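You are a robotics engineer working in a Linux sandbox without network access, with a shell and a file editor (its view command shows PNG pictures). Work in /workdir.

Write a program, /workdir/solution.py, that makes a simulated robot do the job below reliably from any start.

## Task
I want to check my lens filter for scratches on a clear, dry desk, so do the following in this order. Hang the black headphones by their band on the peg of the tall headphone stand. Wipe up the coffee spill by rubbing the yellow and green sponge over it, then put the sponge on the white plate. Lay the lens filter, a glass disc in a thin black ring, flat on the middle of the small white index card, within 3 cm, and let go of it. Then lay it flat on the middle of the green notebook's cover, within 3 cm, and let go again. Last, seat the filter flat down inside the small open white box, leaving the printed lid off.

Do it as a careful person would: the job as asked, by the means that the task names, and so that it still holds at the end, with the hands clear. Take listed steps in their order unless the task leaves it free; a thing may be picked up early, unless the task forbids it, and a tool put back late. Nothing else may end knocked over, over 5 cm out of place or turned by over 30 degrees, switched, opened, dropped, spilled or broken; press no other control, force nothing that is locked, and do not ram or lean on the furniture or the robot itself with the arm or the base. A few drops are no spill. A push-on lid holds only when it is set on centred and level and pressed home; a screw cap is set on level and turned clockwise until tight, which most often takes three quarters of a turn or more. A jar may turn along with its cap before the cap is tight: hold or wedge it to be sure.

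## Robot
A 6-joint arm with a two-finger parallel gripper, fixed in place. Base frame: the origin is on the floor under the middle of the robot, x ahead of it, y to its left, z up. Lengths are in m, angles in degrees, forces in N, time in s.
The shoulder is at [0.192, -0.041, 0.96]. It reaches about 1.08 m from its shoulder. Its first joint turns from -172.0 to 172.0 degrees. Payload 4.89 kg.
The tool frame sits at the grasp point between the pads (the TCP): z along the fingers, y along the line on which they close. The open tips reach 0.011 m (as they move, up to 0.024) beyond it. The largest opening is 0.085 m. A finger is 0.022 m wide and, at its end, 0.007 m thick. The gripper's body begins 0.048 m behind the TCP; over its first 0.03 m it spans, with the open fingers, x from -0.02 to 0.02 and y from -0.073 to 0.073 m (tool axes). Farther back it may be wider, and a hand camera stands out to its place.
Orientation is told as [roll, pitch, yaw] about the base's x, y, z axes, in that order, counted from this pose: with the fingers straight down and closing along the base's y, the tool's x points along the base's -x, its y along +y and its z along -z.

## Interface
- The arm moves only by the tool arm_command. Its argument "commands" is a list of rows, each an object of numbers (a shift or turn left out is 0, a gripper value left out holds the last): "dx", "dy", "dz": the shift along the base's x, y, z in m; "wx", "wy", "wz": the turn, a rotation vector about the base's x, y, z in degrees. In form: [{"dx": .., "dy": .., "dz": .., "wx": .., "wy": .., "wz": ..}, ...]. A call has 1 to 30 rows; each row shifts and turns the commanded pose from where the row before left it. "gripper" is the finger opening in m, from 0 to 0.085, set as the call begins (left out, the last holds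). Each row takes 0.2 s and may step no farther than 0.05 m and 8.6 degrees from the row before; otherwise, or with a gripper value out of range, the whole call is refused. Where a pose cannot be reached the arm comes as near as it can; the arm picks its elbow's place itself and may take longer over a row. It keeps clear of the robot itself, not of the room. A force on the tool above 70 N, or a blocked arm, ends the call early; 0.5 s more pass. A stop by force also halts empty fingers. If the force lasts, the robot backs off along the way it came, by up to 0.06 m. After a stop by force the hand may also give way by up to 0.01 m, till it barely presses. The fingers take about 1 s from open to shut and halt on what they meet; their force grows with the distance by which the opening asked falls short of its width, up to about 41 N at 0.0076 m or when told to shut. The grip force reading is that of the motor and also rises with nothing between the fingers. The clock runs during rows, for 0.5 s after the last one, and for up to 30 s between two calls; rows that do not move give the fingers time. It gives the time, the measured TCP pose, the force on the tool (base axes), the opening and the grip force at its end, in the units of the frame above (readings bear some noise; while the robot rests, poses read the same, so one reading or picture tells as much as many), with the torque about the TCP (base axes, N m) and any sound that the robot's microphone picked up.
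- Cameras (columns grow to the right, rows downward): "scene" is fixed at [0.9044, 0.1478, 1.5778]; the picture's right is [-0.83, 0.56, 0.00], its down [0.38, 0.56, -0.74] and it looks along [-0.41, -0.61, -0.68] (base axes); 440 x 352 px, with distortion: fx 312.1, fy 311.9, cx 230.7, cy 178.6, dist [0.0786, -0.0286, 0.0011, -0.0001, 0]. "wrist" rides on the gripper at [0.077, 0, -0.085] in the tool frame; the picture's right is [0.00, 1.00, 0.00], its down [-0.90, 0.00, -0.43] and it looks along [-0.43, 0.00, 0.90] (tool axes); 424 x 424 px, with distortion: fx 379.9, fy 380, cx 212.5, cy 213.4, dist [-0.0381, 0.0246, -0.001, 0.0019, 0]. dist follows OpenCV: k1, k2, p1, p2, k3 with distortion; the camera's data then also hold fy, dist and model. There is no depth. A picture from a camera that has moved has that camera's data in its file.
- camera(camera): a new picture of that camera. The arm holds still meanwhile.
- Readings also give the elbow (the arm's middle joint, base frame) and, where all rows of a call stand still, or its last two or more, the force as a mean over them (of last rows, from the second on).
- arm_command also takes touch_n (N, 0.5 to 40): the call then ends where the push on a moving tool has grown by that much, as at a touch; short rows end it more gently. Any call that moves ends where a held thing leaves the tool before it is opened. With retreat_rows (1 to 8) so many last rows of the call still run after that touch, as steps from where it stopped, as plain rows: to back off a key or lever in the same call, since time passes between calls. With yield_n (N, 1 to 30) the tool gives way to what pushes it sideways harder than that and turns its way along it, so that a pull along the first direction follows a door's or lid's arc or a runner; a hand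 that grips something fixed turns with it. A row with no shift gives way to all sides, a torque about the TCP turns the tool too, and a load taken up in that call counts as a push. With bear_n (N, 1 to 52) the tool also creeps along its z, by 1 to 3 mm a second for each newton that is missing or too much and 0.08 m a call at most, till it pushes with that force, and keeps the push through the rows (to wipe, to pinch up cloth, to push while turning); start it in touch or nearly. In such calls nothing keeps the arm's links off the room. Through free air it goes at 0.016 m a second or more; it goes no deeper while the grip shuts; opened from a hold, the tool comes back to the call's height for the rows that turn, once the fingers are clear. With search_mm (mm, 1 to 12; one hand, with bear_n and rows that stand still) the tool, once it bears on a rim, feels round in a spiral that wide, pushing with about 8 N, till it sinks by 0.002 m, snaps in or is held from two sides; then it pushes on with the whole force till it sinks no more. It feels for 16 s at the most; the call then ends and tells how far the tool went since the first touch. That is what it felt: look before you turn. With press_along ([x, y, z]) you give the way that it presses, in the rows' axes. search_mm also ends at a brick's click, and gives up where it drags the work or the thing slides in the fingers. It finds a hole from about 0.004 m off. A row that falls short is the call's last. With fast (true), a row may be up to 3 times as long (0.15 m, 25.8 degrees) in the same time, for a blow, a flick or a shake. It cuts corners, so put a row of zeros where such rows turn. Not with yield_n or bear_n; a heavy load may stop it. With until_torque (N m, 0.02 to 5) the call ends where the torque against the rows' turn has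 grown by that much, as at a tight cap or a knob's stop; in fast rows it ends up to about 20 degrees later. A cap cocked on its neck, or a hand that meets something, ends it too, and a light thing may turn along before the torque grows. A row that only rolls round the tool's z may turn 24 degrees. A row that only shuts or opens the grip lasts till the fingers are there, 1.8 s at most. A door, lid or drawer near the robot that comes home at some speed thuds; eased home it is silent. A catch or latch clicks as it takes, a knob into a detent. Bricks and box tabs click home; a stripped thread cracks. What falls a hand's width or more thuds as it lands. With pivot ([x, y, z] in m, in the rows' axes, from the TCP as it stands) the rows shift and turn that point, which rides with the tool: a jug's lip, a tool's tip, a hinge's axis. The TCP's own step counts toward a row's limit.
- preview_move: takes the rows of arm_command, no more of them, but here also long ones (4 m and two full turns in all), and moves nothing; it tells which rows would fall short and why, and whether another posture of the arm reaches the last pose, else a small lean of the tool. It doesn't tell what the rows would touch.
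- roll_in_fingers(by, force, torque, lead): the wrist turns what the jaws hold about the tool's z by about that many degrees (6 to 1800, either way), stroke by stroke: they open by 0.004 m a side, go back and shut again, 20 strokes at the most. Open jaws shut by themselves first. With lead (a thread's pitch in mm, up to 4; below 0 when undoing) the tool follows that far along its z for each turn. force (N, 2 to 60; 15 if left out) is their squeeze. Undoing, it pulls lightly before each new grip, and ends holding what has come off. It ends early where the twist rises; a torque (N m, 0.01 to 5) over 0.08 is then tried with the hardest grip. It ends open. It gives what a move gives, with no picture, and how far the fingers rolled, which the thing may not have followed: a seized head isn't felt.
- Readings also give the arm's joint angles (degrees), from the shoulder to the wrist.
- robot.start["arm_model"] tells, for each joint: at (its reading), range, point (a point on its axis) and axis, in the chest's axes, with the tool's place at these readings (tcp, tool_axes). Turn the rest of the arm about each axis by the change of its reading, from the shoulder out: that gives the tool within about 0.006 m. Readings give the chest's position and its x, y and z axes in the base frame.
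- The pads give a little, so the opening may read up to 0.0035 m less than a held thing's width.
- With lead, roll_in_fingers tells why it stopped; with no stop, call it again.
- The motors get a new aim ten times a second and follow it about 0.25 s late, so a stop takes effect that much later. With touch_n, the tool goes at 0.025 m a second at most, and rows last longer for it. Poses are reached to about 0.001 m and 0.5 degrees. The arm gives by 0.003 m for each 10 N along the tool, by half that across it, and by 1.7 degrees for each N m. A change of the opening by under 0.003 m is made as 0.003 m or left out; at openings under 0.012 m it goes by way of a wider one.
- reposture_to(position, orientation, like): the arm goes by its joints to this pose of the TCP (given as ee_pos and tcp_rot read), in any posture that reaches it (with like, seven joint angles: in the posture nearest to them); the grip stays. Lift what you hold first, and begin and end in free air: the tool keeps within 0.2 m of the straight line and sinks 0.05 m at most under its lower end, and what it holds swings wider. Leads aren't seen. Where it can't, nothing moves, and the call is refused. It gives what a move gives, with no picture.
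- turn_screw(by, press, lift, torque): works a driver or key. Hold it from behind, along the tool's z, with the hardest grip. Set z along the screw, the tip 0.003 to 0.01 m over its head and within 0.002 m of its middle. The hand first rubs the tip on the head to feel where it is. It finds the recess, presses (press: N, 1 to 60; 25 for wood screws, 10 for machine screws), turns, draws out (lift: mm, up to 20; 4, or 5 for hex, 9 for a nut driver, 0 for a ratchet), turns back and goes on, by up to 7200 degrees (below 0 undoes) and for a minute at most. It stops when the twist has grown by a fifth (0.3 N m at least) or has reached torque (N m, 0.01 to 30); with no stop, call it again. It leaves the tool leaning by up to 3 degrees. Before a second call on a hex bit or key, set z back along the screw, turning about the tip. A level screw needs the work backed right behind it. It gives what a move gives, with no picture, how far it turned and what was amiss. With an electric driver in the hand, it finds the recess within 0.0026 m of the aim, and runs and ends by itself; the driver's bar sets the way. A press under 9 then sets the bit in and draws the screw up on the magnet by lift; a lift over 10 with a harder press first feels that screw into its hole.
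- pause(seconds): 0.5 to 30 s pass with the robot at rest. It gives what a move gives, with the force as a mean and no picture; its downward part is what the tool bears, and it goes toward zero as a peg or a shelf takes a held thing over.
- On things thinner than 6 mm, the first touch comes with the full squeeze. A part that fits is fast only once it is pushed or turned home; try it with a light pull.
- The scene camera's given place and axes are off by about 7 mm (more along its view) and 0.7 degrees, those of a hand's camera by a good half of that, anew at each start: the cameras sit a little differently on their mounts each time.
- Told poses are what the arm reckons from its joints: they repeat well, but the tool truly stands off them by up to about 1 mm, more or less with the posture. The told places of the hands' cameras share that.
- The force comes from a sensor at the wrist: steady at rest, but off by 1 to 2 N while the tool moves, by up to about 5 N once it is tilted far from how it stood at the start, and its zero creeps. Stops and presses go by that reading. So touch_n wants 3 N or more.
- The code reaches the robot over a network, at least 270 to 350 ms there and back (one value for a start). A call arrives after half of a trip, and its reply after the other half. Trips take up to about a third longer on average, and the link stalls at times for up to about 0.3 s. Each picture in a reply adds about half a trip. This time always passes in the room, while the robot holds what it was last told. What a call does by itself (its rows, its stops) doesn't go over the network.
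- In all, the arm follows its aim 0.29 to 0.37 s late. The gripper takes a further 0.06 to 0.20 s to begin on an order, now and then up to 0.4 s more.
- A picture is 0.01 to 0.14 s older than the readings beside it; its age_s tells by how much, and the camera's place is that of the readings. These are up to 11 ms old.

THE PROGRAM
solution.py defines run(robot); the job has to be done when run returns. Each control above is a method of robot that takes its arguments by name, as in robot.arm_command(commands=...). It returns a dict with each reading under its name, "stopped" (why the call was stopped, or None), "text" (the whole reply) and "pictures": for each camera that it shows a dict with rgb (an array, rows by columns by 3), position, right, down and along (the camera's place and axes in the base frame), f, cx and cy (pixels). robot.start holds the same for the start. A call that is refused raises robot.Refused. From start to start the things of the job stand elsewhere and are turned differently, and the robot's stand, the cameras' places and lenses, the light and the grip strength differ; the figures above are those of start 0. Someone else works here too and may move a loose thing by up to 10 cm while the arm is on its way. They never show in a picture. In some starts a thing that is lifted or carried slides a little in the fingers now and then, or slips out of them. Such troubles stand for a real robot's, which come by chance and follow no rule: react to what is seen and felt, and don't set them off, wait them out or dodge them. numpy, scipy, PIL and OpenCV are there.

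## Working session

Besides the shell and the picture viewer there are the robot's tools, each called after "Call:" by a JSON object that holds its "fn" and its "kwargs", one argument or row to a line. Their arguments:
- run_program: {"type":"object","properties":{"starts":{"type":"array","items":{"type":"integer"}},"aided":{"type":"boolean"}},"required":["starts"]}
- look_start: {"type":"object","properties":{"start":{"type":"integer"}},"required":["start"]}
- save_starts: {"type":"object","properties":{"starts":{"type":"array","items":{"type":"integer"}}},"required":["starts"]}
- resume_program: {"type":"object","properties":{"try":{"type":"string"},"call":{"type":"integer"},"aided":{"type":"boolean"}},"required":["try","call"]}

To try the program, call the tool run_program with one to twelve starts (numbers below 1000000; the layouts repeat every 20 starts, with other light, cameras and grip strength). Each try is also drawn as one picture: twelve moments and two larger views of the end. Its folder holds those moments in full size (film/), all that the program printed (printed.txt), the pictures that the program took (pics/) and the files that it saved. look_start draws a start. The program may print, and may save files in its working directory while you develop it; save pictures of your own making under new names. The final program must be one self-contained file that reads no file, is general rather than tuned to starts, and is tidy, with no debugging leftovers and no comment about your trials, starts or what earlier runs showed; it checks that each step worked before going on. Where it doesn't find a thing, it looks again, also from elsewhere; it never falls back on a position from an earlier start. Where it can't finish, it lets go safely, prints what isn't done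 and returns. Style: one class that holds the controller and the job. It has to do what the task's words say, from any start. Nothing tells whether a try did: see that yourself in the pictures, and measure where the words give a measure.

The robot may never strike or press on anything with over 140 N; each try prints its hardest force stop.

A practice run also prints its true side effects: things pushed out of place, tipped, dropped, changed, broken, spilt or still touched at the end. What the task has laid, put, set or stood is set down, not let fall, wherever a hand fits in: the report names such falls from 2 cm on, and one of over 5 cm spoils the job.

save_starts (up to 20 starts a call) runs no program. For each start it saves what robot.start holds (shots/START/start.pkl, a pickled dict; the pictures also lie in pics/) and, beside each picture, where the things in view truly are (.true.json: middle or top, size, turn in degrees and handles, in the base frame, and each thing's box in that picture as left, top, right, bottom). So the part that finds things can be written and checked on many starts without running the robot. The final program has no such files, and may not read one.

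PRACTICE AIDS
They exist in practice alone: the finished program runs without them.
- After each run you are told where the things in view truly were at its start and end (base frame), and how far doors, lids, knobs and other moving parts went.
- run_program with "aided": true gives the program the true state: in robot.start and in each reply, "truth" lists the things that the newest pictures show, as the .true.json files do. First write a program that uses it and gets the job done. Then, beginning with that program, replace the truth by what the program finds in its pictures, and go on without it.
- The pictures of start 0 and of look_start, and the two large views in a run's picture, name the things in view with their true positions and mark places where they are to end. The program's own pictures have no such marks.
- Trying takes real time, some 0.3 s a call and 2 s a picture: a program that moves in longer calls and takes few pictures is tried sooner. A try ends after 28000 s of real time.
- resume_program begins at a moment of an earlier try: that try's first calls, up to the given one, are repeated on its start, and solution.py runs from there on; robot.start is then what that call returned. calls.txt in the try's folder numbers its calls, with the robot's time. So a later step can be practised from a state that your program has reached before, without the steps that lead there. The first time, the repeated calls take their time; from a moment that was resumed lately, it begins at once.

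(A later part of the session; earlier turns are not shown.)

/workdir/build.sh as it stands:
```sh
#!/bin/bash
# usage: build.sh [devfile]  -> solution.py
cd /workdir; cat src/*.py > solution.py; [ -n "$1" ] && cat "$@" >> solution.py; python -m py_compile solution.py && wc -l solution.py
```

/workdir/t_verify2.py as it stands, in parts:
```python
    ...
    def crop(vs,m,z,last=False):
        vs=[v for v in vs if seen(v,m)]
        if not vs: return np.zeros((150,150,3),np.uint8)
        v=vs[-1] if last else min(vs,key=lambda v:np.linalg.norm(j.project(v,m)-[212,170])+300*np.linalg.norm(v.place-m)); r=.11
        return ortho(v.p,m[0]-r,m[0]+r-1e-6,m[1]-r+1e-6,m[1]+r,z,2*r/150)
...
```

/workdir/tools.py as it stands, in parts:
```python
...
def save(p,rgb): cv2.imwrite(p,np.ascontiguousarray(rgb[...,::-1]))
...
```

```bash
cd /workdir && ls runs/041_start551 runs/041_start551/film; head -110 runs/041_start551/log.txt | cut -c1-190; cat t_show.py
```

```text
runs/041_start551:
calls.txt
film
film.png
log.txt
pics
printed.txt
solution.py
views.pkl

runs/041_start551/film:
00_0s.png
01_18s.png
02_69s.png
03_103s.png
04_129s.png
05_156s.png
06_202s.png
07_247s.png
08_295s.png
09_350s.png
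10_434s.png
11_491s.png
2.7 travel<look_out<survey<take_stock 9  p [ 0.5003 -0.0602  1.169 ] F [0.1, 0.0, 0.4] gap 0.0853 0.0 q [-26 -10  95  86  87 -52]  
PIC 0 look_out<survey<take_stock<look_around<work
5.3 travel<look_out<survey<take_stock 5  p [ 0.4741 -0.1658  1.1591] F [0.0, 0.3, 0.5] gap 0.0853 0.0 q [-36  -7  94  85  95 -36]  
PIC 1 look_out<survey<take_stock<look_around<work
10.2 travel<look_out<survey<take_stock 16  p [ 0.4421 -0.2217  1.1558] F [-0.2, 0.4, -0.4] gap 0.0853 0.1 q [ -37  -22  138  176  108 -134]  
PIC 2 look_out<survey<take_stock<look_around<work
13.8 travel<look_out<survey<take_stock 10  p [ 0.3829 -0.2613  1.1489] F [0.0, 0.2, 0.2] gap 0.0853 0.1 q [-45 -17 109 105 110 -82]  
PIC 3 look_out<survey<take_stock<look_around<work
17.6 travel<look_out<survey<take_stock 11  p [ 0.357  -0.3792  1.1993] F [-0.1, 0.0, 0.4] gap 0.0853 0.1 q [-69 -16 105 113  87 -35]  
PIC 4 look_out<survey<take_stock<look_around<work
20.2 travel<look_out<survey<take_stock 5  p [ 0.2875 -0.3825  1.1562] F [0.5, -0.2, -0.3] gap 0.0853 0.0 q [-70  -4  92  82 101 -21]  
PIC 5 look_out<survey<take_stock<look_around<work
23.6 travel<look_out<survey<take_stock 9  p [ 0.1622 -0.4202  1.1632] F [-0.1, 0.1, 0.2] gap 0.0853 0.1 q [-92  -8  94  83  92  20]  
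PIC 6 look_out<survey<take_stock<look_around<work
26.1 travel<look_out<survey<take_stock 4  p [ 0.1468 -0.4693  1.2013] F [0.6, 0.8, 0.5] gap 0.0853 0.1 q [-100  -17  105  110   81    5]  
PIC 7 look_out<survey<take_stock<look_around<work
28.5 travel<look_out<survey<take_stock 4  p [ 0.0536 -0.451   1.1712] F [0.3, -0.1, 0.1] gap 0.0853 0.1 q [-102   -8   94   89  100    6]  
PIC 8 look_out<survey<take_stock<look_around<work
  search notebook (0.78, 1.0, array([ 0.456, -0.397,  0.76 ]))
  search plate (1.0, 1.0, array([ 0.738, -0.337,  0.76 ]))
  search card (1.0, 1.0, array([ 0.354, -0.595,  0.76 ]))
  search box (1.0, 1.0, array([ 0.233, -0.55 ,  0.76 ]))
  search sponge (0.95, 1.0, array([ 0.657, -0.009,  0.76 ]))
  search stand (0.87, 1.0, array([ 0.636, -0.509,  0.76 ]))
  search headphones (0.63, 1.0, array([ 0.145, -0.846,  0.76 ]))
  search filter (0.99, 1.0, array([ 0.039, -0.615,  0.76 ]))
61.9 travel<look_out<take_stock<look_around 9  p [ 0.3838 -0.3582  1.2202] F [-0.1, 0.0, 0.1] gap 0.0853 0.1 q [-74 -20 106 111  69   4]  
PIC 9 look_out<take_stock<look_around<work<run
65.4 travel<look_out<take_stock<look_around 10  p [ 0.3401 -0.3744  1.2295] F [0.6, 1.4, -0.2] gap 0.0853 0.1 q [-47  -8 101 106 137   7]  
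PIC 10 look_out<take_stock<look_around<work<run
68.6 travel<look_out<take_stock<look_around 8  p [ 0.1692 -0.4784  1.2303] F [0.5, 0.4, 0.6] gap 0.0853 0.1 q [-97 -19 106 119  82 -15]  
PIC 11 look_out<take_stock<look_around<work<run
72.0 travel<look_out<take_stock<look_around 8  p [ 0.2461 -0.4271  1.2309] F [-0.5, -0.4, 0.7] gap 0.0853 0.1 q [-102  -15   96   81   54  -61]  
PIC 12 look_out<take_stock<look_around<work<run
  search stand (0.89, 1.0, array([ 0.636, -0.509,  0.761]))
89.5 travel<line_up<hang_headphones<work<run 27 {'gripper': 0.085} p [ 0.0759 -0.8966  0.8948] F [0.0, -0.2, 0.8] gap 0.0853 0.1 q [-97  68  19  87  89 130]  
PIC 13 line_up<hang_headphones<work<run<<module><_run_code
  notice headphones 0.0033 [ 0.1463 -0.8443  0.7603] -97  
92.7 grip<take<hang_headphones<work<run<<module> 4 {'gripper': 0.044} p [ 0.0761 -0.8965  0.8953] F [-0.1, 0.4, 0.4] gap 0.0444 0.1 q [-97  67  19  87  90 130]  
93.9 take<hang_headphones<work<run<<module> 1  p [ 0.0777 -0.8957  0.8673] F [-0.3, 0.2, 0.5] gap 0.0444 0.0 q [-97  67  23  91  89 130]  
97.8 take<hang_headphones<work<run<<module> 8 {'touch_n': 7} p [ 0.0781 -0.8955  0.7954] F [-0.3, 0.1, 1.1] gap 0.0444 0.1 q [-97  69  30 100  90 130]  
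PIC 14 close_on<take<hang_headphones<work<run<<module>
  fit still_there 0.81 0.21 shift [0.6 1.9 0. ] turn [0.  0.  0.2] headphones close_on
100.8 grip<close_on<take<hang_headphones<work<run 4 {'gripper': 0.0} p [ 0.0781 -0.8957  0.7956] F [0.0, -0.2, 1.4] gap 0.0148 37.4 q [-97  70  29  99  90 130]  
103.0 take<hang_headphones<work<run 6  p [ 0.0776 -0.8966  0.856 ] F [-0.1, -0.2, -1.8] gap 0.0148 38.1 q [-97  68  23  92  90 130]  
PIC 15 hang_headphones<work<run<<module><_run_code<_run_module_as_main
  fit check_hold 0.95 0.14 shift [1.6 1.4 0.3] turn [-0.5  0.4 -0.7]  hang_headphones
116.6 face_peg<hang_headphones<work<run<<module> 52  p [ 0.4878 -0.4468  1.16  ] F [-0.7, -0.9, -3.5] gap 0.0148 37.4 q [-67  19 126 241  67 136]  
122.6 face_peg<hang_headphones<work<run<<module> 13 {'touch_n': 6} p [ 0.5117 -0.4748  1.0412] F [-0.1, -1.1, -3.5] gap 0.0148 37.8 q [-66  39 120 256  69 136]  
PIC 16 face_peg<hang_headphones<work<run<<module><_run_code
  fit check_hold 0.96 0.14 shift [1.2 0.1 0.9] turn [0.3 0.1 1.2]  face_peg
  fit face_peg 0.99 0.8 shift [-2.6  0.7  0. ] turn [0. 0. 0.]  hang_headphones
124.4 put_on_peg<hang_headphones<work<run<<module> 1  p [ 0.5119 -0.472   1.0389] F [-0.6, -0.8, -3.1] gap 0.0148 38.1 q [-65  39 121 256  70 137]  
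129.1 put_on_peg<hang_headphones<work<run<<module> 10 {'touch_n': 5} p [ 0.5735 -0.5374  1.0389] F [0.0, -0.5, -3.6] gap 0.0148 37.9 q [-62  45 105 246  73 137]  
131.8 lower<put_on_peg<hang_headphones<work 12 {'touch_n': 3.0} p [ 0.574  -0.5377  1.0136] F [-0.3, -1.1, -3.0] gap 0.0148 38.2 q [-62  48 104 248  73 137] STOP stopped in row 9: the force 
134.2 grip<let_go<put_on_peg<hang_headphones<work<run 4 {'gripper': 0.044} p [ 0.574  -0.5377  1.0136] F [0.4, -0.8, -0.8] gap 0.044 0.1 q [-62  48 104 248  73 137]  
137.2 put_on_peg<hang_headphones<work<run<<module> 10  p [ 0.493  -0.4549  1.0346] F [0.4, -1.0, -0.6] gap 0.044 0.1 q [-67  39 125 260  68 137]  
PIC 17 hang_on_peg<hang_headphones<work<run<<module><_run_code
  fit hang_on_peg 0.83 0.4 shift [-1.6 -6.3  2.3] turn [1.  1.9 2.4]  hang_headphones
141.8 travel<look_at<find<wipe_spill 14  p [ 0.6963 -0.3384  1.0541] F [-0.2, -0.9, 0.9] gap 0.044 0.1 q [-43  21  82 119  74 134]  
144.2 grip<look_at<find<wipe_spill<work 4 {'gripper': 0.085} p [ 0.6963 -0.3387  1.0541] F [-0.4, -0.3, 0.8] gap 0.0848 0.1 q [-43  22  82 119  74 134]  
PIC 18 look_at<find<wipe_spill<work<run
  notice plate 0.001 [ 0.7384 -0.3361  0.7603] 0  
147.5 travel<look_at<find<wipe_spill 8  p [ 0.4153 -0.3856  1.0543] F [0.3, -0.2, 0.7] gap 0.0848 0.0 q [-70  -4 113 120  73 126]  
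PIC 19 look_at<find<wipe_spill<work<run
  notice notebook 0.0009 [ 0.4559 -0.3961  0.7603] 20  
157.9 travel<line_up<take_sponge<wipe_spill<work 36 {'gripper': 0.085} p [ 0.6494 -0.0296  0.9029] F [0.1, -1.2, 1.1] gap 0.0848 0.0 q [-20  18 105 124  79 -87]  
PIC 20 line_up<take_sponge<wipe_spill<work<run<<module>
  notice sponge 0.0015 [ 0.6571 -0.0072  0.7603] 67  
160.5 grip<take<take_sponge<wipe_spill<work<run 4 {'gripper': 0.08} p [ 0.6493 -0.0296  0.9029] F [-0.1, -1.2, 1.1] gap 0.0808 0.1 q [-20  18 105 124  79 -86]  
161.9 take<take_sponge<wipe_spill<work<run 2  p [ 0.6523 -0.0184  0.8546] F [0.2, -0.5, 0.5] gap 0.0808 0.1 q [-19  23 107 131  79 -85]  
165.8 take<take_sponge<wipe_spill<work<run 7 {'touch_n': 7} p [ 0.6575 -0.0072  0.7863] F [0.0, -0.6, 1.4] gap 0.0808 0.1 q [-17  30 109 141  80 -84]  
PIC 21 close_on<take<take_sponge<wipe_spill<work<run
  fit still_there 0.88 0.65 shift [-1.   0.5  0. ] turn [0.  0.  0.4] sponge close_on
169.0 grip<close_on<take<take_sponge<wipe_spill<work 4 {'gripper': 0.04} p [ 0.6578 -0.0073  0.7885] F [-0.6, -1.8, 6.7] gap 0.0428 9.4 q [-17  30 109 141  80 -84]  
171.0 take<take_sponge<wipe_spill<work 5  p [ 0.6576 -0.0073  0.8262] F [-0.1, -0.6, 0.5] gap 0.042 7.3 q [-17  26 108 136  80 -84]  
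  plan_wiping 1160 missed 14
175.9 travel<rub<wipe_spill<work<run 13  p [ 0.5644 -0.1684  0.8292] F [0.1, -0.2, 0.2] gap 0.042 7.3 q [-36  18 122 147  81 -54]  
179.1 lower<rub<wipe_spill<work 15 {'touch_n': 3.0} p [ 0.5649 -0.1687  0.792 ] F [0.2, -0.6, 1.0] gap 0.0424 7.9 q [-36  23 124 153  82 -53] STOP stopped in row 12: the force on the tool ch
180.8 press_through<rub<wipe_spill<work<run<<module> 3 {'bear_n': 6.0, 'press_along': [0.0, 0.0, -1.0]} p [ 0.5648 -0.169   0.7901] F [0.0, -0.3, 3.4] gap 0.0424 8.3 q [-36  23 124 153  82 -
230.1 press_through<rub<wipe_spill<work<run 209 {'bear_n': 6.0, 'press_along': [0.0, 0.0, -1.0]} p [ 0.5651 -0.1682  0.787 ] F [-4.2, -0.6, 5.9] gap 0.0424 8.6 q [-36  24 123 153  82 -54]  
232.2 rub<wipe_spill<work<run 5  p [ 0.5658 -0.1686  0.8247] F [-0.2, -0.5, -0.3] gap 0.042 7.4 q [-36  19 122 147  82 -54]  
  plan_wiping strokes 14 13
234.8 travel<rub<wipe_spill<work<run 3  p [ 0.5429 -0.2095  0.8289] F [0.2, -0.4, 0.3] gap 0.042 7.0 q [-41  17 124 148  83 -46]  
238.1 lower<rub<wipe_spill<work 16 {'touch_n': 3.0} p [ 0.543  -0.2094  0.7922] F [0.0, 0.0, 0.9] gap 0.0424 7.1 q [-41  22 125 155  83 -46] STOP stopped in row 12: the force on the tool cha
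239.8 press_through<rub<wipe_spill<work<run<<module> 3 {'bear_n': 6.0, 'press_along': [0.0, 0.0, -1.0]} p [ 0.5432 -0.2093  0.7901] F [0.0, 0.2, 3.3] gap 0.0424 8.1 q [-41  23 125 155  83 -4
248.9 press_through<rub<wipe_spill<work<run 35 {'bear_n': 6.0, 'press_along': [0.0, 0.0, -1.0]} p [ 0.5434 -0.2102  0.7869] F [-1.8, -3.4, 6.1] gap 0.0424 8.5 q [-41  23 125 156  83 -46]  
251.0 rub<wipe_spill<work<run 5  p [ 0.544  -0.2091  0.8248] F [-0.4, -0.1, -0.2] gap 0.042 7.6 q [-41  18 124 150  83 -46]  
254.3 travel<look_at<coffee_left<_cl2 11  p [ 0.6334 -0.1217  1.0505] F [-0.2, -0.1, -0.2] gap 0.042 7.3 q [-18  17  83  94 105 -45]  
PIC 22 look_at<coffee_left<_cl2<wipe_spill<work
258.0 travel<look_at<coffee_left<_cl2 10  p [ 0.7012 -0.2921  1.0276] F [-0.2, -0.1, -0.1] gap 0.042 6.9 q [-37  47  35  57  84 -37]  
PIC 23 look_at<coffee_left<_cl2<wipe_spill<work
261.5 travel<look_at<coffee_left<_cl2 9  p [ 0.4975 -0.3088  1.061 ] F [0.0, -1.1, 0.5] gap 0.042 6.9 q [-59   3  99  99  69 -45]  
PIC 24 look_at<coffee_left<_cl2<wipe_spill<work
266.6 travel<look_at<coffee_left<_cl2 16  p [ 0.7635 -0.1812  1.0073] F [0.1, 0.6, 0.4] gap 0.042 7.2 q [-17  60  18  48 112  44]  
PIC 25 look_at<coffee_left<_cl2<wipe_spill<work
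  coffee_left 0 of 3896
270.2 travel<look_at<find<put_sponge_on_plate 9  p [ 0.7714 -0.3878  1.0231] F [-0.1, -0.4, 0.0] gap 0.042 7.2 q [-38  56  22  69  87  17]  
PIC 26 look_at<find<put_sponge_on_plate<work<run
  notice plate 0.0012 [ 0.7389 -0.3371  0.7603] -1  
273.4 travel<lay_sponge<put_sponge_on_plate<work<run 8  p [ 0.7393 -0.3385  0.8449] F [0.1, 0.4, 0.3] gap 0.042 7.3 q [-35  41  80 130  94  24]  
PIC 27 lay_sponge<put_sponge_on_plate<work<run<<module><_run_code
  fit still_there 0.0 0.0 shift [0. 0. 0.] turn [0. 0. 0.] plate lay_sponge
277.9 lower<lay_sponge<put_sponge_on_plate<work 18 {'touch_n': 3.0} p [ 0.7395 -0.3384  0.7975] F [0.0, 0.0, 1.8] gap 0.0424 8.4 q [-35  45  81 135  94  24] STOP stopped in row 15: the force
280.4 grip<let_go<lay_down<lay_sponge<put_sponge_on_plate<work 4 {'gripper': 0.08} p [ 0.7394 -0.3384  0.7974] F [0.1, 0.2, 0.5] gap 0.0804 0.0 q [-35  45  81 135  94  24]  
283.3 lay_down<lay_sponge<put_sponge_on_plate<work 9  p [ 0.732  -0.323   0.8955] F [0.4, 0.0, 0.3] gap 0.0804 0.0 q [-34  36  80 126  94  25]  
285.6 travel<look_at<find<put_sponge_on_plate 6  p [ 0.7416 -0.3804  1.0132] F [-0.5, -0.6, 0.8] gap 0.0804 0.0 q [-43  51  33  69  76  41]  
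PIC 28 look_at<find<put_sponge_on_plate<work<run
  notice plate 0.0012 [ 0.7382 -0.3361  0.7603] 0  
  search sponge (0.97, 1.0, array([ 0.739, -0.339,  0.767]))
import sys; from tools import *; import solution as S
from fake import Fake
def job_at(n,d):
    j=S.DeskJob(Fake(n if isinstance(n,int) else int(n.split('start')[-1]))); j.things=dict(d['things']); j.held,j.hold,j.desk,j.mount_error,j.clutter=d['held'],d['hold'],d['desk'],d['err'],d['clutter']
    j.desk_outline=d.get('desk_outline'); j.place,j.axes=d['view'].tool; j.gap=d['view'].gap; return j
def overlay(j,v,names=None):
    im=v.rgb.copy()
    for name,pose in j.things.items():
        if name==j.held: pose=S.compose(v.tool,j.hold)
        if names and name not in names: continue
        P,_=j.outline(v,[S.placed(pose,p) for p in S.SHAPES[name].parts])
        for x in j.project(v,P)[::2]: cv2.circle(im,(int(round(x[0])),int(round(x[1]))),1,(255,0,255),-1)
    return im
if __name__=='__main__':
    ims=[];L=[]; plain='-p' in sys.argv; A=[a for a in sys.argv[1:] if a[0]!='-']
    for a in A:
        n,idx=a.split(':'); n=int(n) if n.isdigit() else '/workdir/runs/'+n; D=shots(n)
        for i in idx.split(','):
            for k in (range(int(i.split('..')[0]),int(i.split('..')[1])+1) if '..' in i else [int(i)]):
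                d=D[k]; j=job_at(n,d); ims.append(d['view'].rgb if plain else overlay(j,d['view'])); L.append(f'{str(n)[-4:]}:{k%len(D)}')
    cols=4 if len(ims)<=12 else 5
    save('tmp/a.png',mosaic(ims,cols,0.8 if cols==4 else 0.64,L))
```

```bash
cd /workdir && cp solution.py tmp/solution_dev.py && ./build.sh && python audit.py 041 2>&1 | cut -c1-220
```

```text
1773 solution.py
541 {'grip band': 1, 'grip sponge': 1, 'wipe': 1, 'left 0': 1, 'lead': 1, 'grip filter': 3} ['card 1mm dz1', 'note 2mm dz0', 'box 1mm dz0']
542 {'grip band': 1, 'grip sponge': 1, 'wipe': 1, 'left 0': 1, 'grip filter': 3} ['card 1mm dz1', 'note 2mm dz0', 'box 0mm dz0']
544 {'grip band': 1, 'grip sponge': 1, 'wipe': 2, 'left 0': 1, 'grip filter': 3} ['card 0mm dz1', 'note 3mm dz0', 'box 0mm dz0']
      weak still_there 0.0 0.0 shift [0. 0. 0.] turn [0. 0. 0.] plate lay_sponge
549 {'grip band': 1, 'grip sponge': 1, 'wipe': 1, 'left 0': 1, 'grip filter': 3} ['card 1mm dz1', 'note 3mm dz0', 'box 0mm dz0']
550 {'grip band': 1, 'grip sponge': 1, 'wipe': 2, 'left 0': 1, 'grip filter': 3} ['card 0mm dz1', 'note 4mm dz0', 'box 0mm dz0']
551 {'grip band': 1, 'grip sponge': 1, 'wipe': 2, 'left 0': 1, 'lead': 1, 'grip filter': 3} ['card 1mm dz1', 'note 4mm dz0', 'box 1mm dz0']
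      weak still_there 0.0 0.0 shift [0. 0. 0.] turn [0. 0. 0.] plate lay_sponge
564 {'grip band': 1, 'grip sponge': 1, 'wipe': 2, 'left 0': 1, 'grip filter': 3} ['card 1mm dz1', 'note 2mm dz0', 'box 1mm dz0']
      weak still_there 0.73 0.2 shift [0.4 1.7 0. ] turn [0.  0.  1.5] headphones close_on
      weak still_there 0.0 0.0 shift [0. 0. 0.] turn [0. 0. 0.] plate lay_sponge
571 {'grip band': 1, 'grip sponge': 1, 'wipe': 2, 'left 0': 1, 'grip filter': 3} ['card 0mm dz1', 'note 3mm dz0', 'box 0mm dz0']
      weak still_there 0.0 0.0 shift [0. 0. 0.] turn [0. 0. 0.] plate lay_sponge
```

View /workdir/runs/041_start551/film.png

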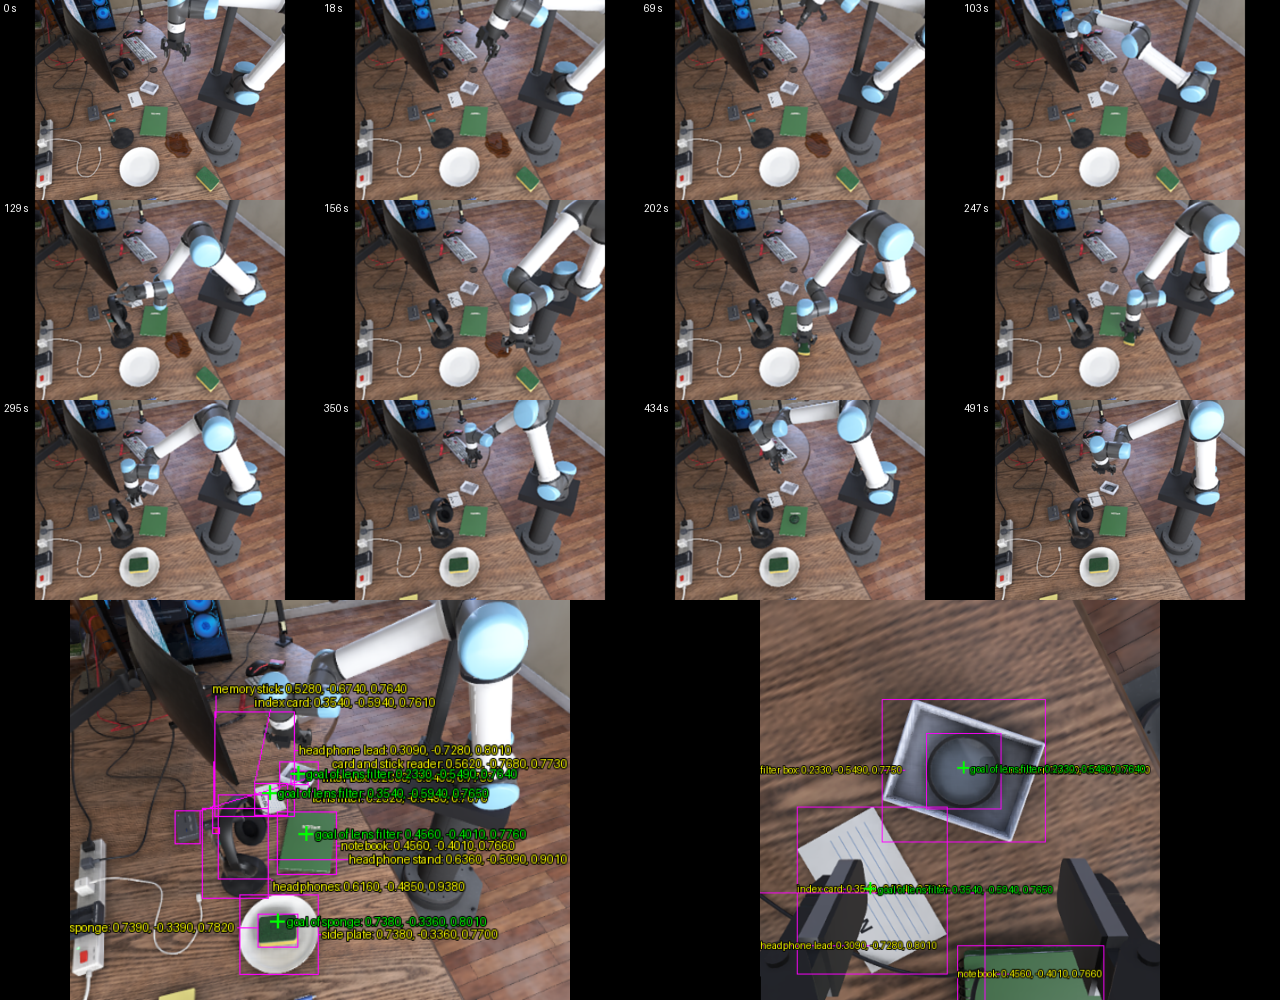

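```bash
cd /workdir && sed -n 110,200p runs/041_start551/log.txt | cut -c1-190; cat t_res.py; cat runs/041_start551/printed.txt | tail -5
```

```text
  search sponge (0.97, 1.0, array([ 0.739, -0.339,  0.767]))
  notice sponge 0.0028 [ 0.7393 -0.3388  0.7668] 119  
290.8 travel<look_at<find<free_place_on 17  p [ 0.3152 -0.6131  0.9542] F [0.0, -1.3, 1.3] gap 0.0804 0.0 q [-86  27  83 103  70  66]  
PIC 29 look_at<find<free_place_on<move_filter<<lambda>
  notice card 0.0026 [ 0.3542 -0.5935  0.7603] 46  
295.1 travel<move_lead<free_place_on<move_filter<<lambda> 12 {'gripper': 0.028} p [ 0.4069 -0.551   0.8257] F [-0.2, -0.5, 0.5] gap 0.028 0.1 q [-69  33  95 129  90  28]  
296.5 move_lead<free_place_on<move_filter<<lambda> 2  p [ 0.4068 -0.5508  0.7977] F [0.0, -0.2, 0.7] gap 0.028 0.0 q [-69  35  96 132  90  28]  
298.5 lower<move_lead<free_place_on<move_filter 5 {'touch_n': 3.0} p [ 0.4069 -0.5509  0.7863] F [-0.1, -0.1, 1.5] gap 0.0284 0.5 q [-69  36  97 133  90  28] STOP stopped in row 5: the force
299.8 move_lead<free_place_on<move_filter<<lambda> 1  p [ 0.4061 -0.5514  0.7879] F [0.2, -0.2, 0.8] gap 0.028 0.0 q [-69  36  97 133  90  28]  
302.2 grip<move_lead<free_place_on<move_filter<<lambda><work 4 {'gripper': 0.0} p [ 0.406  -0.5514  0.7879] F [0.3, 0.1, 0.8] gap 0.0008 37.7 q [-69  36  97 133  90  28]  
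306.7 move_lead<free_place_on<move_filter<<lambda><work 12 {'touch_n': 6} p [ 0.4545 -0.5582  0.7988] F [0.5, -0.5, 1.4] gap 0.0008 38.4 q [-70  36  99 143  76  28]  
308.9 grip<move_lead<free_place_on<move_filter<<lambda><work 4 {'gripper': 0.018} p [ 0.4544 -0.5581  0.7987] F [0.1, -0.6, 0.7] gap 0.0176 0.1 q [-70  36  99 143  76  28]  
310.5 move_lead<free_place_on<move_filter<<lambda> 3  p [ 0.4389 -0.5549  0.8561] F [0.3, -0.6, 0.6] gap 0.0176 0.1 q [-72  30  99 136  76  27]  
313.9 travel<look_at<find<free_place_on 11  p [ 0.3156 -0.6127  0.9538] F [-0.1, -0.9, 0.4] gap 0.0176 0.1 q [-86  27  83 103  71  66]  
316.7 grip<look_at<find<free_place_on<move_filter 4 {'gripper': 0.085} p [ 0.3158 -0.6128  0.9539] F [0.1, -0.9, 0.0] gap 0.0853 0.1 q [-86  27  83 103  71  66]  
PIC 30 look_at<find<free_place_on<move_filter<<lambda>
  notice card 0.0002 [ 0.3543 -0.5936  0.7603] 46  
320.1 travel<look_at<find<find_filter 8  p [ 0.0166 -0.6513  0.9334] F [0.3, -1.2, 0.9] gap 0.0853 0.0 q [-107   35   71   86   84   13]  
PIC 31 look_at<find<find_filter<move_filter<<lambda>
322.9 travel<look_at<find<find_filter 6  p [ 0.1218 -0.6027  0.9188] F [0.2, 0.0, 0.2] gap 0.0853 0.0 q [-87  25  94 116 115  23]  
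PIC 32 look_at<find<find_filter<move_filter<<lambda>
  notice filter 0.0003 [ 0.0394 -0.6153  0.7603] -1  
325.9 travel<look_at<lead_height<_lh2 6  p [ 0.1835 -0.6509  1.1052] F [-0.3, -0.8, 0.4] gap 0.0853 0.1 q [-92  32  50  66  85  14]  
PIC 33 look_at<lead_height<_lh2<move_filter<<lambda>
328.7 travel<look_at<lead_height<_lh2 5  p [ 0.1816 -0.4914  1.0832] F [0.0, 0.0, 0.5] gap 0.0853 0.1 q [-95  -9 114 123  82  13]  
PIC 34 look_at<lead_height<_lh2<move_filter<<lambda>
332.2 travel<look_at<lead_height<_lh2 9  p [ 0.0868 -0.6977  1.067 ] F [-1.1, -0.9, 0.3] gap 0.0853 0.0 q [-105   52   24   41   71    5]  
PIC 35 look_at<lead_height<_lh2<move_filter<<lambda>
  lead_height 0.0 [np.float64(0.0394), np.float64(-0.6153), np.float64(0.7603)] [np.float64(0.3543), np.float64(-0.5936), np.float64(0.7623)]
335.1 travel<line_up<take_filter<move_filter<<lambda> 6 {'gripper': 0.085} p [ 0.0394 -0.6161  0.8852] F [-0.2, -0.3, 0.8] gap 0.0853 0.0 q [-104   24   99  123   89    6]  
PIC 36 line_up<take_filter<move_filter<<lambda><work<run
  notice filter 0.0004 [ 0.0392 -0.6154  0.7603] -1  
337.7 grip<take_filter<move_filter<<lambda><work<run 4 {'gripper': 0.075} p [ 0.0396 -0.6158  0.8847] F [0.0, -0.3, 0.5] gap 0.0752 0.1 q [-104   24   99  123   90    6]  
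339.1 reach_filter<take_filter<move_filter<<lambda><work 2  p [ 0.0393 -0.6152  0.8299] F [0.3, 0.0, 0.9] gap 0.0752 0.2 q [-104   29  102  131   90    6]  
341.8 reach_filter<take_filter<move_filter<<lambda><work 5 {'touch_n': 5} p [ 0.0389 -0.6148  0.7868] F [0.3, 0.1, 0.8] gap 0.0752 0.1 q [-104   33  103  136   90    6]  
343.9 lower<reach_filter<take_filter<move_filter 6 {'touch_n': 3.0} p [ 0.0388 -0.6149  0.7748] F [0.5, 0.1, 1.4] gap 0.0752 0.1 q [-104   34  103  138   90    6] STOP stopped in row 6: the 
345.1 reach_filter<take_filter<move_filter<<lambda> 1  p [ 0.0389 -0.6149  0.7798] F [0.4, 0.3, 0.4] gap 0.0752 0.1 q [-104   34  103  137   89    6]  
PIC 37 close_on<take_filter<move_filter<<lambda><work<run
  fit still_there 1.0 1.0 shift [0.2 0.  0. ] turn [0.  0.  0.7] filter close_on
347.9 grip<close_on<take_filter<move_filter<<lambda><work 4 {'gripper': 0.055} p [ 0.0389 -0.6149  0.78  ] F [0.4, 0.0, 0.5] gap 0.0601 18.1 q [-104   34  103  137   90    6]  
350.2 take_filter<move_filter<<lambda><work 6  p [ 0.0393 -0.615   0.8251] F [0.2, 0.0, 0.0] gap 0.0601 18.2 q [-104   29  102  132   90    6]  
354.3 travel<carry_filter<lay_filter<move_filter<<lambda> 15  p [ 0.3537 -0.5931  0.8311] F [0.6, -0.3, 0.4] gap 0.0601 17.5 q [-75  34  93 127  89   0]  
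PIC 38 lay_filter<move_filter<<lambda><work<run<<module>
  fit still_there 0.98 0.65 shift [-0.  -0.5  0. ] turn [ 0.  0. -0.] card lay_filter
  fit centre_hold 1.0 0.69 shift [-0.8  0.1 -0. ] turn [0. 0. 0.]  lay_filter
356.1 lay_filter<move_filter<<lambda><work<run 1  p [ 0.3549 -0.5934  0.8271] F [0.1, -0.4, 0.4] gap 0.0601 17.7 q [-75  34  93 128  89   0]  
359.8 lower<lay_filter<move_filter<<lambda> 14 {'touch_n': 3.0} p [ 0.3548 -0.5931  0.7826] F [0.1, -0.6, 0.8] gap 0.0601 18.5 q [-75  38  95 133  89   0] STOP stopped in row 14: the force o
362.1 grip<let_go<lay_down<lay_filter<move_filter<<lambda> 4 {'gripper': 0.075} p [ 0.3548 -0.5931  0.7826] F [0.3, -0.7, 0.7] gap 0.0748 0.1 q [-75  38  95 133  89   0]  
364.9 lay_down<lay_filter<move_filter<<lambda> 9  p [ 0.3551 -0.5928  0.8821] F [0.8, -0.5, 0.6] gap 0.0748 0.1 q [-75  30  91 121  89   0]  
368.8 travel<look_at<find<filter_lies_on 14  p [ 0.315  -0.6131  0.9545] F [0.2, -1.0, 0.5] gap 0.0748 0.0 q [-86  27  83 102  71  66]  
PIC 39 look_at<find<filter_lies_on<move_filter<<lambda>
  notice card 0.0006 [ 0.3543 -0.5935  0.7603] 46  
  notice filter 0.0009 [ 0.3548 -0.5932  0.7628] 34  
371.7 travel<look_at<find<free_place_on 6  p [ 0.4261 -0.4263  0.9532] F [0.6, -1.2, 0.8] gap 0.0748 0.0 q [-71  14 101 107  71  62]  
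PIC 40 look_at<find<free_place_on<move_filter<<lambda>
  notice notebook 0.003 [ 0.4553 -0.3982  0.7603] 20  
374.7 travel<look_at<find<find_filter 6  p [ 0.3166 -0.612   0.9369] F [0.2, -0.6, 0.1] gap 0.0748 0.1 q [-86  28  84 104  70  65]  
PIC 41 look_at<find<find_filter<move_filter<<lambda>
377.6 travel<look_at<find<find_filter 6  p [ 0.2304 -0.5471  0.8824] F [-0.3, -1.6, -0.2] gap 0.0748 0.1 q [-107   21  125  145   35   64]  
PIC 42 look_at<find<find_filter<move_filter<<lambda>
  notice filter 0.0003 [ 0.3548 -0.5931  0.7628] 34  
  notice card 0.0005 [ 0.3546 -0.5938  0.7603] 46  
381.6 travel<look_at<lead_height<_lh2 7  p [ 0.3661 -0.524   1.1051] F [-0.1, -0.9, 1.1] gap 0.0748 0.1 q [-78  15  77  85  74  65]  
PIC 43 look_at<lead_height<_lh2<move_filter<<lambda>
386.2 travel<look_at<lead_height<_lh2 9  p [ 0.2348 -0.5629  1.0336] F [-0.6, -2.3, 0.0] gap 0.0748 0.0 q [-103   20   87   76   47   72]  
PIC 44 look_at<lead_height<_lh2<move_filter<<lambda>
390.1 travel<look_at<lead_height<_lh2 11  p [ 0.2911 -0.3932  1.0587] F [-0.2, -0.9, 0.3] gap 0.0748 0.1 q [-95 -21 132 129  55  50]  
PIC 45 look_at<lead_height<_lh2<move_filter<<lambda>
  lead_height 0.148 [np.float64(0.3548), np.float64(-0.5931), np.float64(0.7628)] [np.float64(0.4553), np.float64(-0.3982), np.float64(0.7733)]
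394.4 travel<line_up<take_filter<move_filter<<lambda> 13 {'gripper': 0.085} p [ 0.355  -0.5927  0.8874] F [0.0, 0.3, 0.7] gap 0.0853 0.2 q [-75  29  90 120  90  -4]  
PIC 46 line_up<take_filter<move_filter<<lambda><work<run
  notice filter 0.0018 [ 0.355  -0.5945  0.7628] 35  
396.9 grip<take_filter<move_filter<<lambda><work<run 4 {'gripper': 0.075} p [ 0.3549 -0.5926  0.8874] F [0.0, 0.2, 0.7] gap 0.0752 0.1 q [-75  29  90 120  90  -4]  
398.4 reach_filter<take_filter<move_filter<<lambda><work 2  p [ 0.3548 -0.5946  0.8315] F [-0.1, -0.1, 0.7] gap 0.0752 0.1 q [-75  34  93 127  90  -4]  
401.1 reach_filter<take_filter<move_filter<<lambda><work 5 {'touch_n': 5} p [ 0.3549 -0.5947  0.7893] F [0.5, 0.6, 0.7] gap 0.0752 0.0 q [-75  37  94 132  90  -5]  
403.3 lower<reach_filter<take_filter<move_filter 6 {'touch_n': 3.0} p [ 0.3548 -0.5948  0.7772] F [0.3, -0.4, 1.5] gap 0.0752 0.0 q [-75  39  94 133  90  -5] STOP stopped in row 6: the force
404.5 reach_filter<take_filter<move_filter<<lambda> 1  p [ 0.3549 -0.5945  0.7824] F [0.1, 0.2, 0.7] gap 0.0752 0.1 q [-75  38  94 133  90  -5]  
PIC 47 close_on<take_filter<move_filter<<lambda><work<run
  fit still_there 0.99 1.0 shift [0.2 0.6 0. ] turn [ 0.   0.  -0.3] filter close_on
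407.6 grip<close_on<take_filter<move_filter<<lambda><work 4 {'gripper': 0.055} p [ 0.3549 -0.5945  0.7826] F [0.1, 0.0, 0.5] gap 0.0592 18.1 q [-75  38  94 133  90  -5]  
409.9 take_filter<move_filter<<lambda><work 6  p [ 0.355  -0.5946  0.8272] F [0.1, -0.1, 0.3] gap 0.0592 17.8 q [-75  34  93 127  90  -5]  
411.9 travel<carry_filter<lay_filter<move_filter<<lambda> 5  p [ 0.3551 -0.5947  0.9487] F [0.3, 0.5, 0.5] gap 0.0592 17.6 q [-75  26  86 112  90  -5]  
415.6 travel<carry_filter<lay_filter<move_filter<<lambda> 9  p [ 0.4556 -0.3984  0.9488] F [0.2, -0.4, 0.7] gap 0.0592 18.1 q [-59  13 104 117  89  -5]  
417.6 travel<carry_filter<lay_filter<move_filter<<lambda> 5  p [ 0.455  -0.3996  0.8431] F [-0.1, 0.2, 0.6] gap 0.0592 18.1 q [-59  22 111 133  90  -5]  
PIC 48 lay_filter<move_filter<<lambda><work<run<<module>
  fit still_there 0.94 0.31 shift [-0.4  0.7  0. ] turn [0.  0.  0.1] notebook lay_filter
  fit centre_hold 1.0 0.69 shift [-0.4  0.4  0. ] turn [0. 0. 0.]  lay_filter
419.5 lay_filter<move_filter<<lambda><work<run 1  p [ 0.4554 -0.3983  0.8379] F [0.2, 0.1, 0.5] gap 0.0592 18.2 q [-58  22 111 133  90  -5]  
423.2 lower<lay_filter<move_filter<<lambda> 14 {'touch_n': 3.0} p [ 0.4556 -0.3983  0.793 ] F [0.0, 0.0, 1.0] gap 0.0592 17.7 q [-58  27 112 140  90  -5] STOP stopped in row 14: the force on
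425.4 grip<let_go<lay_down<lay_filter<move_filter<<lambda> 4 {'gripper': 0.075} p [ 0.4556 -0.3983  0.793 ] F [0.0, -0.2, 0.5] gap 0.0752 0.1 q [-58  27 112 140  90  -5]  
428.2 lay_down<lay_filter<move_filter<<lambda> 9  p [ 0.4564 -0.3981  0.8933] F [0.5, 0.3, 0.0] gap 0.0752 0.1 q [-58  17 108 125  90  -4]  
import glob,json,sys
from tools import *; import solution as S
from PIL import Image
def pics(dr):
    for f in sorted(glob.glob(dr+'/pics/*_wrist.json')):
        p=json.load(open(f)); p['rgb']=np.array(Image.open(f[:-5]+'.png').convert('RGB')); p['n']=int(f.split('/')[-1][:3]); yield p
ims=[];L=[]
c=np.array([float(x) for x in sys.argv[1].split(',')]+[.76])
for dr in sys.argv[2:]:
    P=list(pics('runs/'+dr)); 
    def ok(p):
        x=proj(p,c); return 25<x[0]<400 and 25<x[1]<300 and p['position'][2]>.95
    def sc(p): return -unit(np.array(p['position'])-c)[2]+np.linalg.norm(np.array(p['position'])-c)
    unit=S.unit
    for Q in (P[1:12],[p for p in P if p['n']>135]):
        Q=sorted(filter(ok,Q),key=sc)
        for p in Q[:1 if Q and Q[0]['n']<60 else 2]:
            ims.append(ortho(p,c[0]-.07,c[0]+.07-1e-6,c[1]-.07+1e-6,c[1]+.07,.76,.0005)); L.append(f"{dr[-4:]}:{p['n']}")
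save('tmp/a.png',mosaic(ims,6,1.0,L))
All steps are done.
```

```bash
cd /workdir && python - <<'E'
from PIL import Image
import numpy as np
fs=['07_247s','08_295s','09_350s','11_491s']
ims=[Image.open(f'runs/041_start551/film/{f}.png').convert('RGB') for f in fs]
print(ims[0].size)
w,h=ims[0].size
out=Image.new('RGB',(4*360,480))
for i,im in enumerate(ims):
    s=w/440
    out.paste(im.crop((int(90*s),int(120*s),int(225*s),int(300*s))).resize((360,480),Image.LANCZOS),(i*360,0))
out.save('tmp/b.png')
E
python t_res.py 0.52,-0.28 041_start551 041_start571; grep -n "def move_lead" -A48 src/80_filter*.py
```

```text
(640, 400)
59:    def move_lead(self, name, lead):
60-        """Pinches the lead where it crosses a thing's middle, and lays it aside."""
61-        moves = [move for aside in np.linspace(-0.05, 0.05, 5) for move in self.lead_moves(name, lead, aside)]
62-        for move in sorted(moves, key=lambda move: move.cost)[:20]:
63-            if self.travel(raised(move.pinch, 0.04), gripper=LEAD_OPENING):
64-                if self.shift(-0.028 * UP) and self.lower(0.018):
65-                    self.shift(0.0018 * UP)
66-                    self.grip(0.0)
67-                    self.follow([raised(move.pinch, 0.025), raised(move.end, 0.015), move.end], 0.008, 3.0, touch_n=6)
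68-                    self.grip(0.018)
69-                self.shift(-0.06 * self.axes[:, 2])
70-                return
71-
72-    def free_place_on(self, name):
73-        """A place for the filter near a thing's middle, and the lead near it, which is moved if in the way."""
74-        side, off = grid(np.arange(0, 360, 30), [0.0, 0.005, 0.01, 0.015, 0.02])
75-        for allowed in (0.006, 0.011, 0.011, 0.021):
76-            lead = self.lead_near(self.find(name, 0.3), self.middle_of(name))
77-            if name == "box" or not len(lead):
78-                return 0 * UP, lead
79-            offsets = heading(side) * off[:, None]
80-            free = distances(level(self.middle_of(name) + offsets), level(lead), 0.045)
81-            usable = (free > 0.036) & (off < allowed)
82-            if usable.any():
83-                return offsets[np.where(usable, off - 0.6 * free, np.inf).argmin()], lead
84-            self.move_lead(name, lead)
85-        raise RuntimeError(f"the headphones' lead lies across the {name}")
86-
87-    def finger_costs(self, poses, rest, lead):
88-        """How ill the open fingers fit at these tool poses, round a filter that rests at that place."""
89-        base = self.surface_under(rest)
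90-        room = self.room_for_grasps("filter", poses, FILTER_OPENING, [base])
91-        closing = poses[1][..., 1]
92-        tips = np.stack([rest + closing * out + np.cross(closing, UP) * side
93-                         for out in (-0.043, -0.032, 0.032, 0.043) for side in (-0.011, 0.0, 0.011)], axis=1)
94-        costs = 60 * np.maximum(0.015 - room, 0) + np.abs(self.roll_to(poses)) / 400 + 300 * closing[:, 2] ** 2
95-        if len(lead):
96-            costs += 400 * (0.012 - distances(level(tips), level(lead), 0.012).min(axis=1))
97-        if base:
98-            spare = np.min(SURFACES[base][:2] - np.abs(within(self.things[base], tips)[..., :2]), axis=(1, 2))
99-            costs += 500 * np.maximum(0.006 - spare, 0)
100-        if base == "box":
101-            costs += 100 * (closing @ self.things["box"][1][:, 1]) ** 2
102-        return np.where(room > 0.001, costs, np.inf)
103-
104-    def plan_filter_grasps(self, lead):
105-        """The fingers' tips on either side of the filter, level with its underside and clear of the box's walls."""
106-        lying = self.things["filter"]
107-        yaw, lean = grid(np.arange(0, 360, 5), [0, -10, 10, -20, 20])
```

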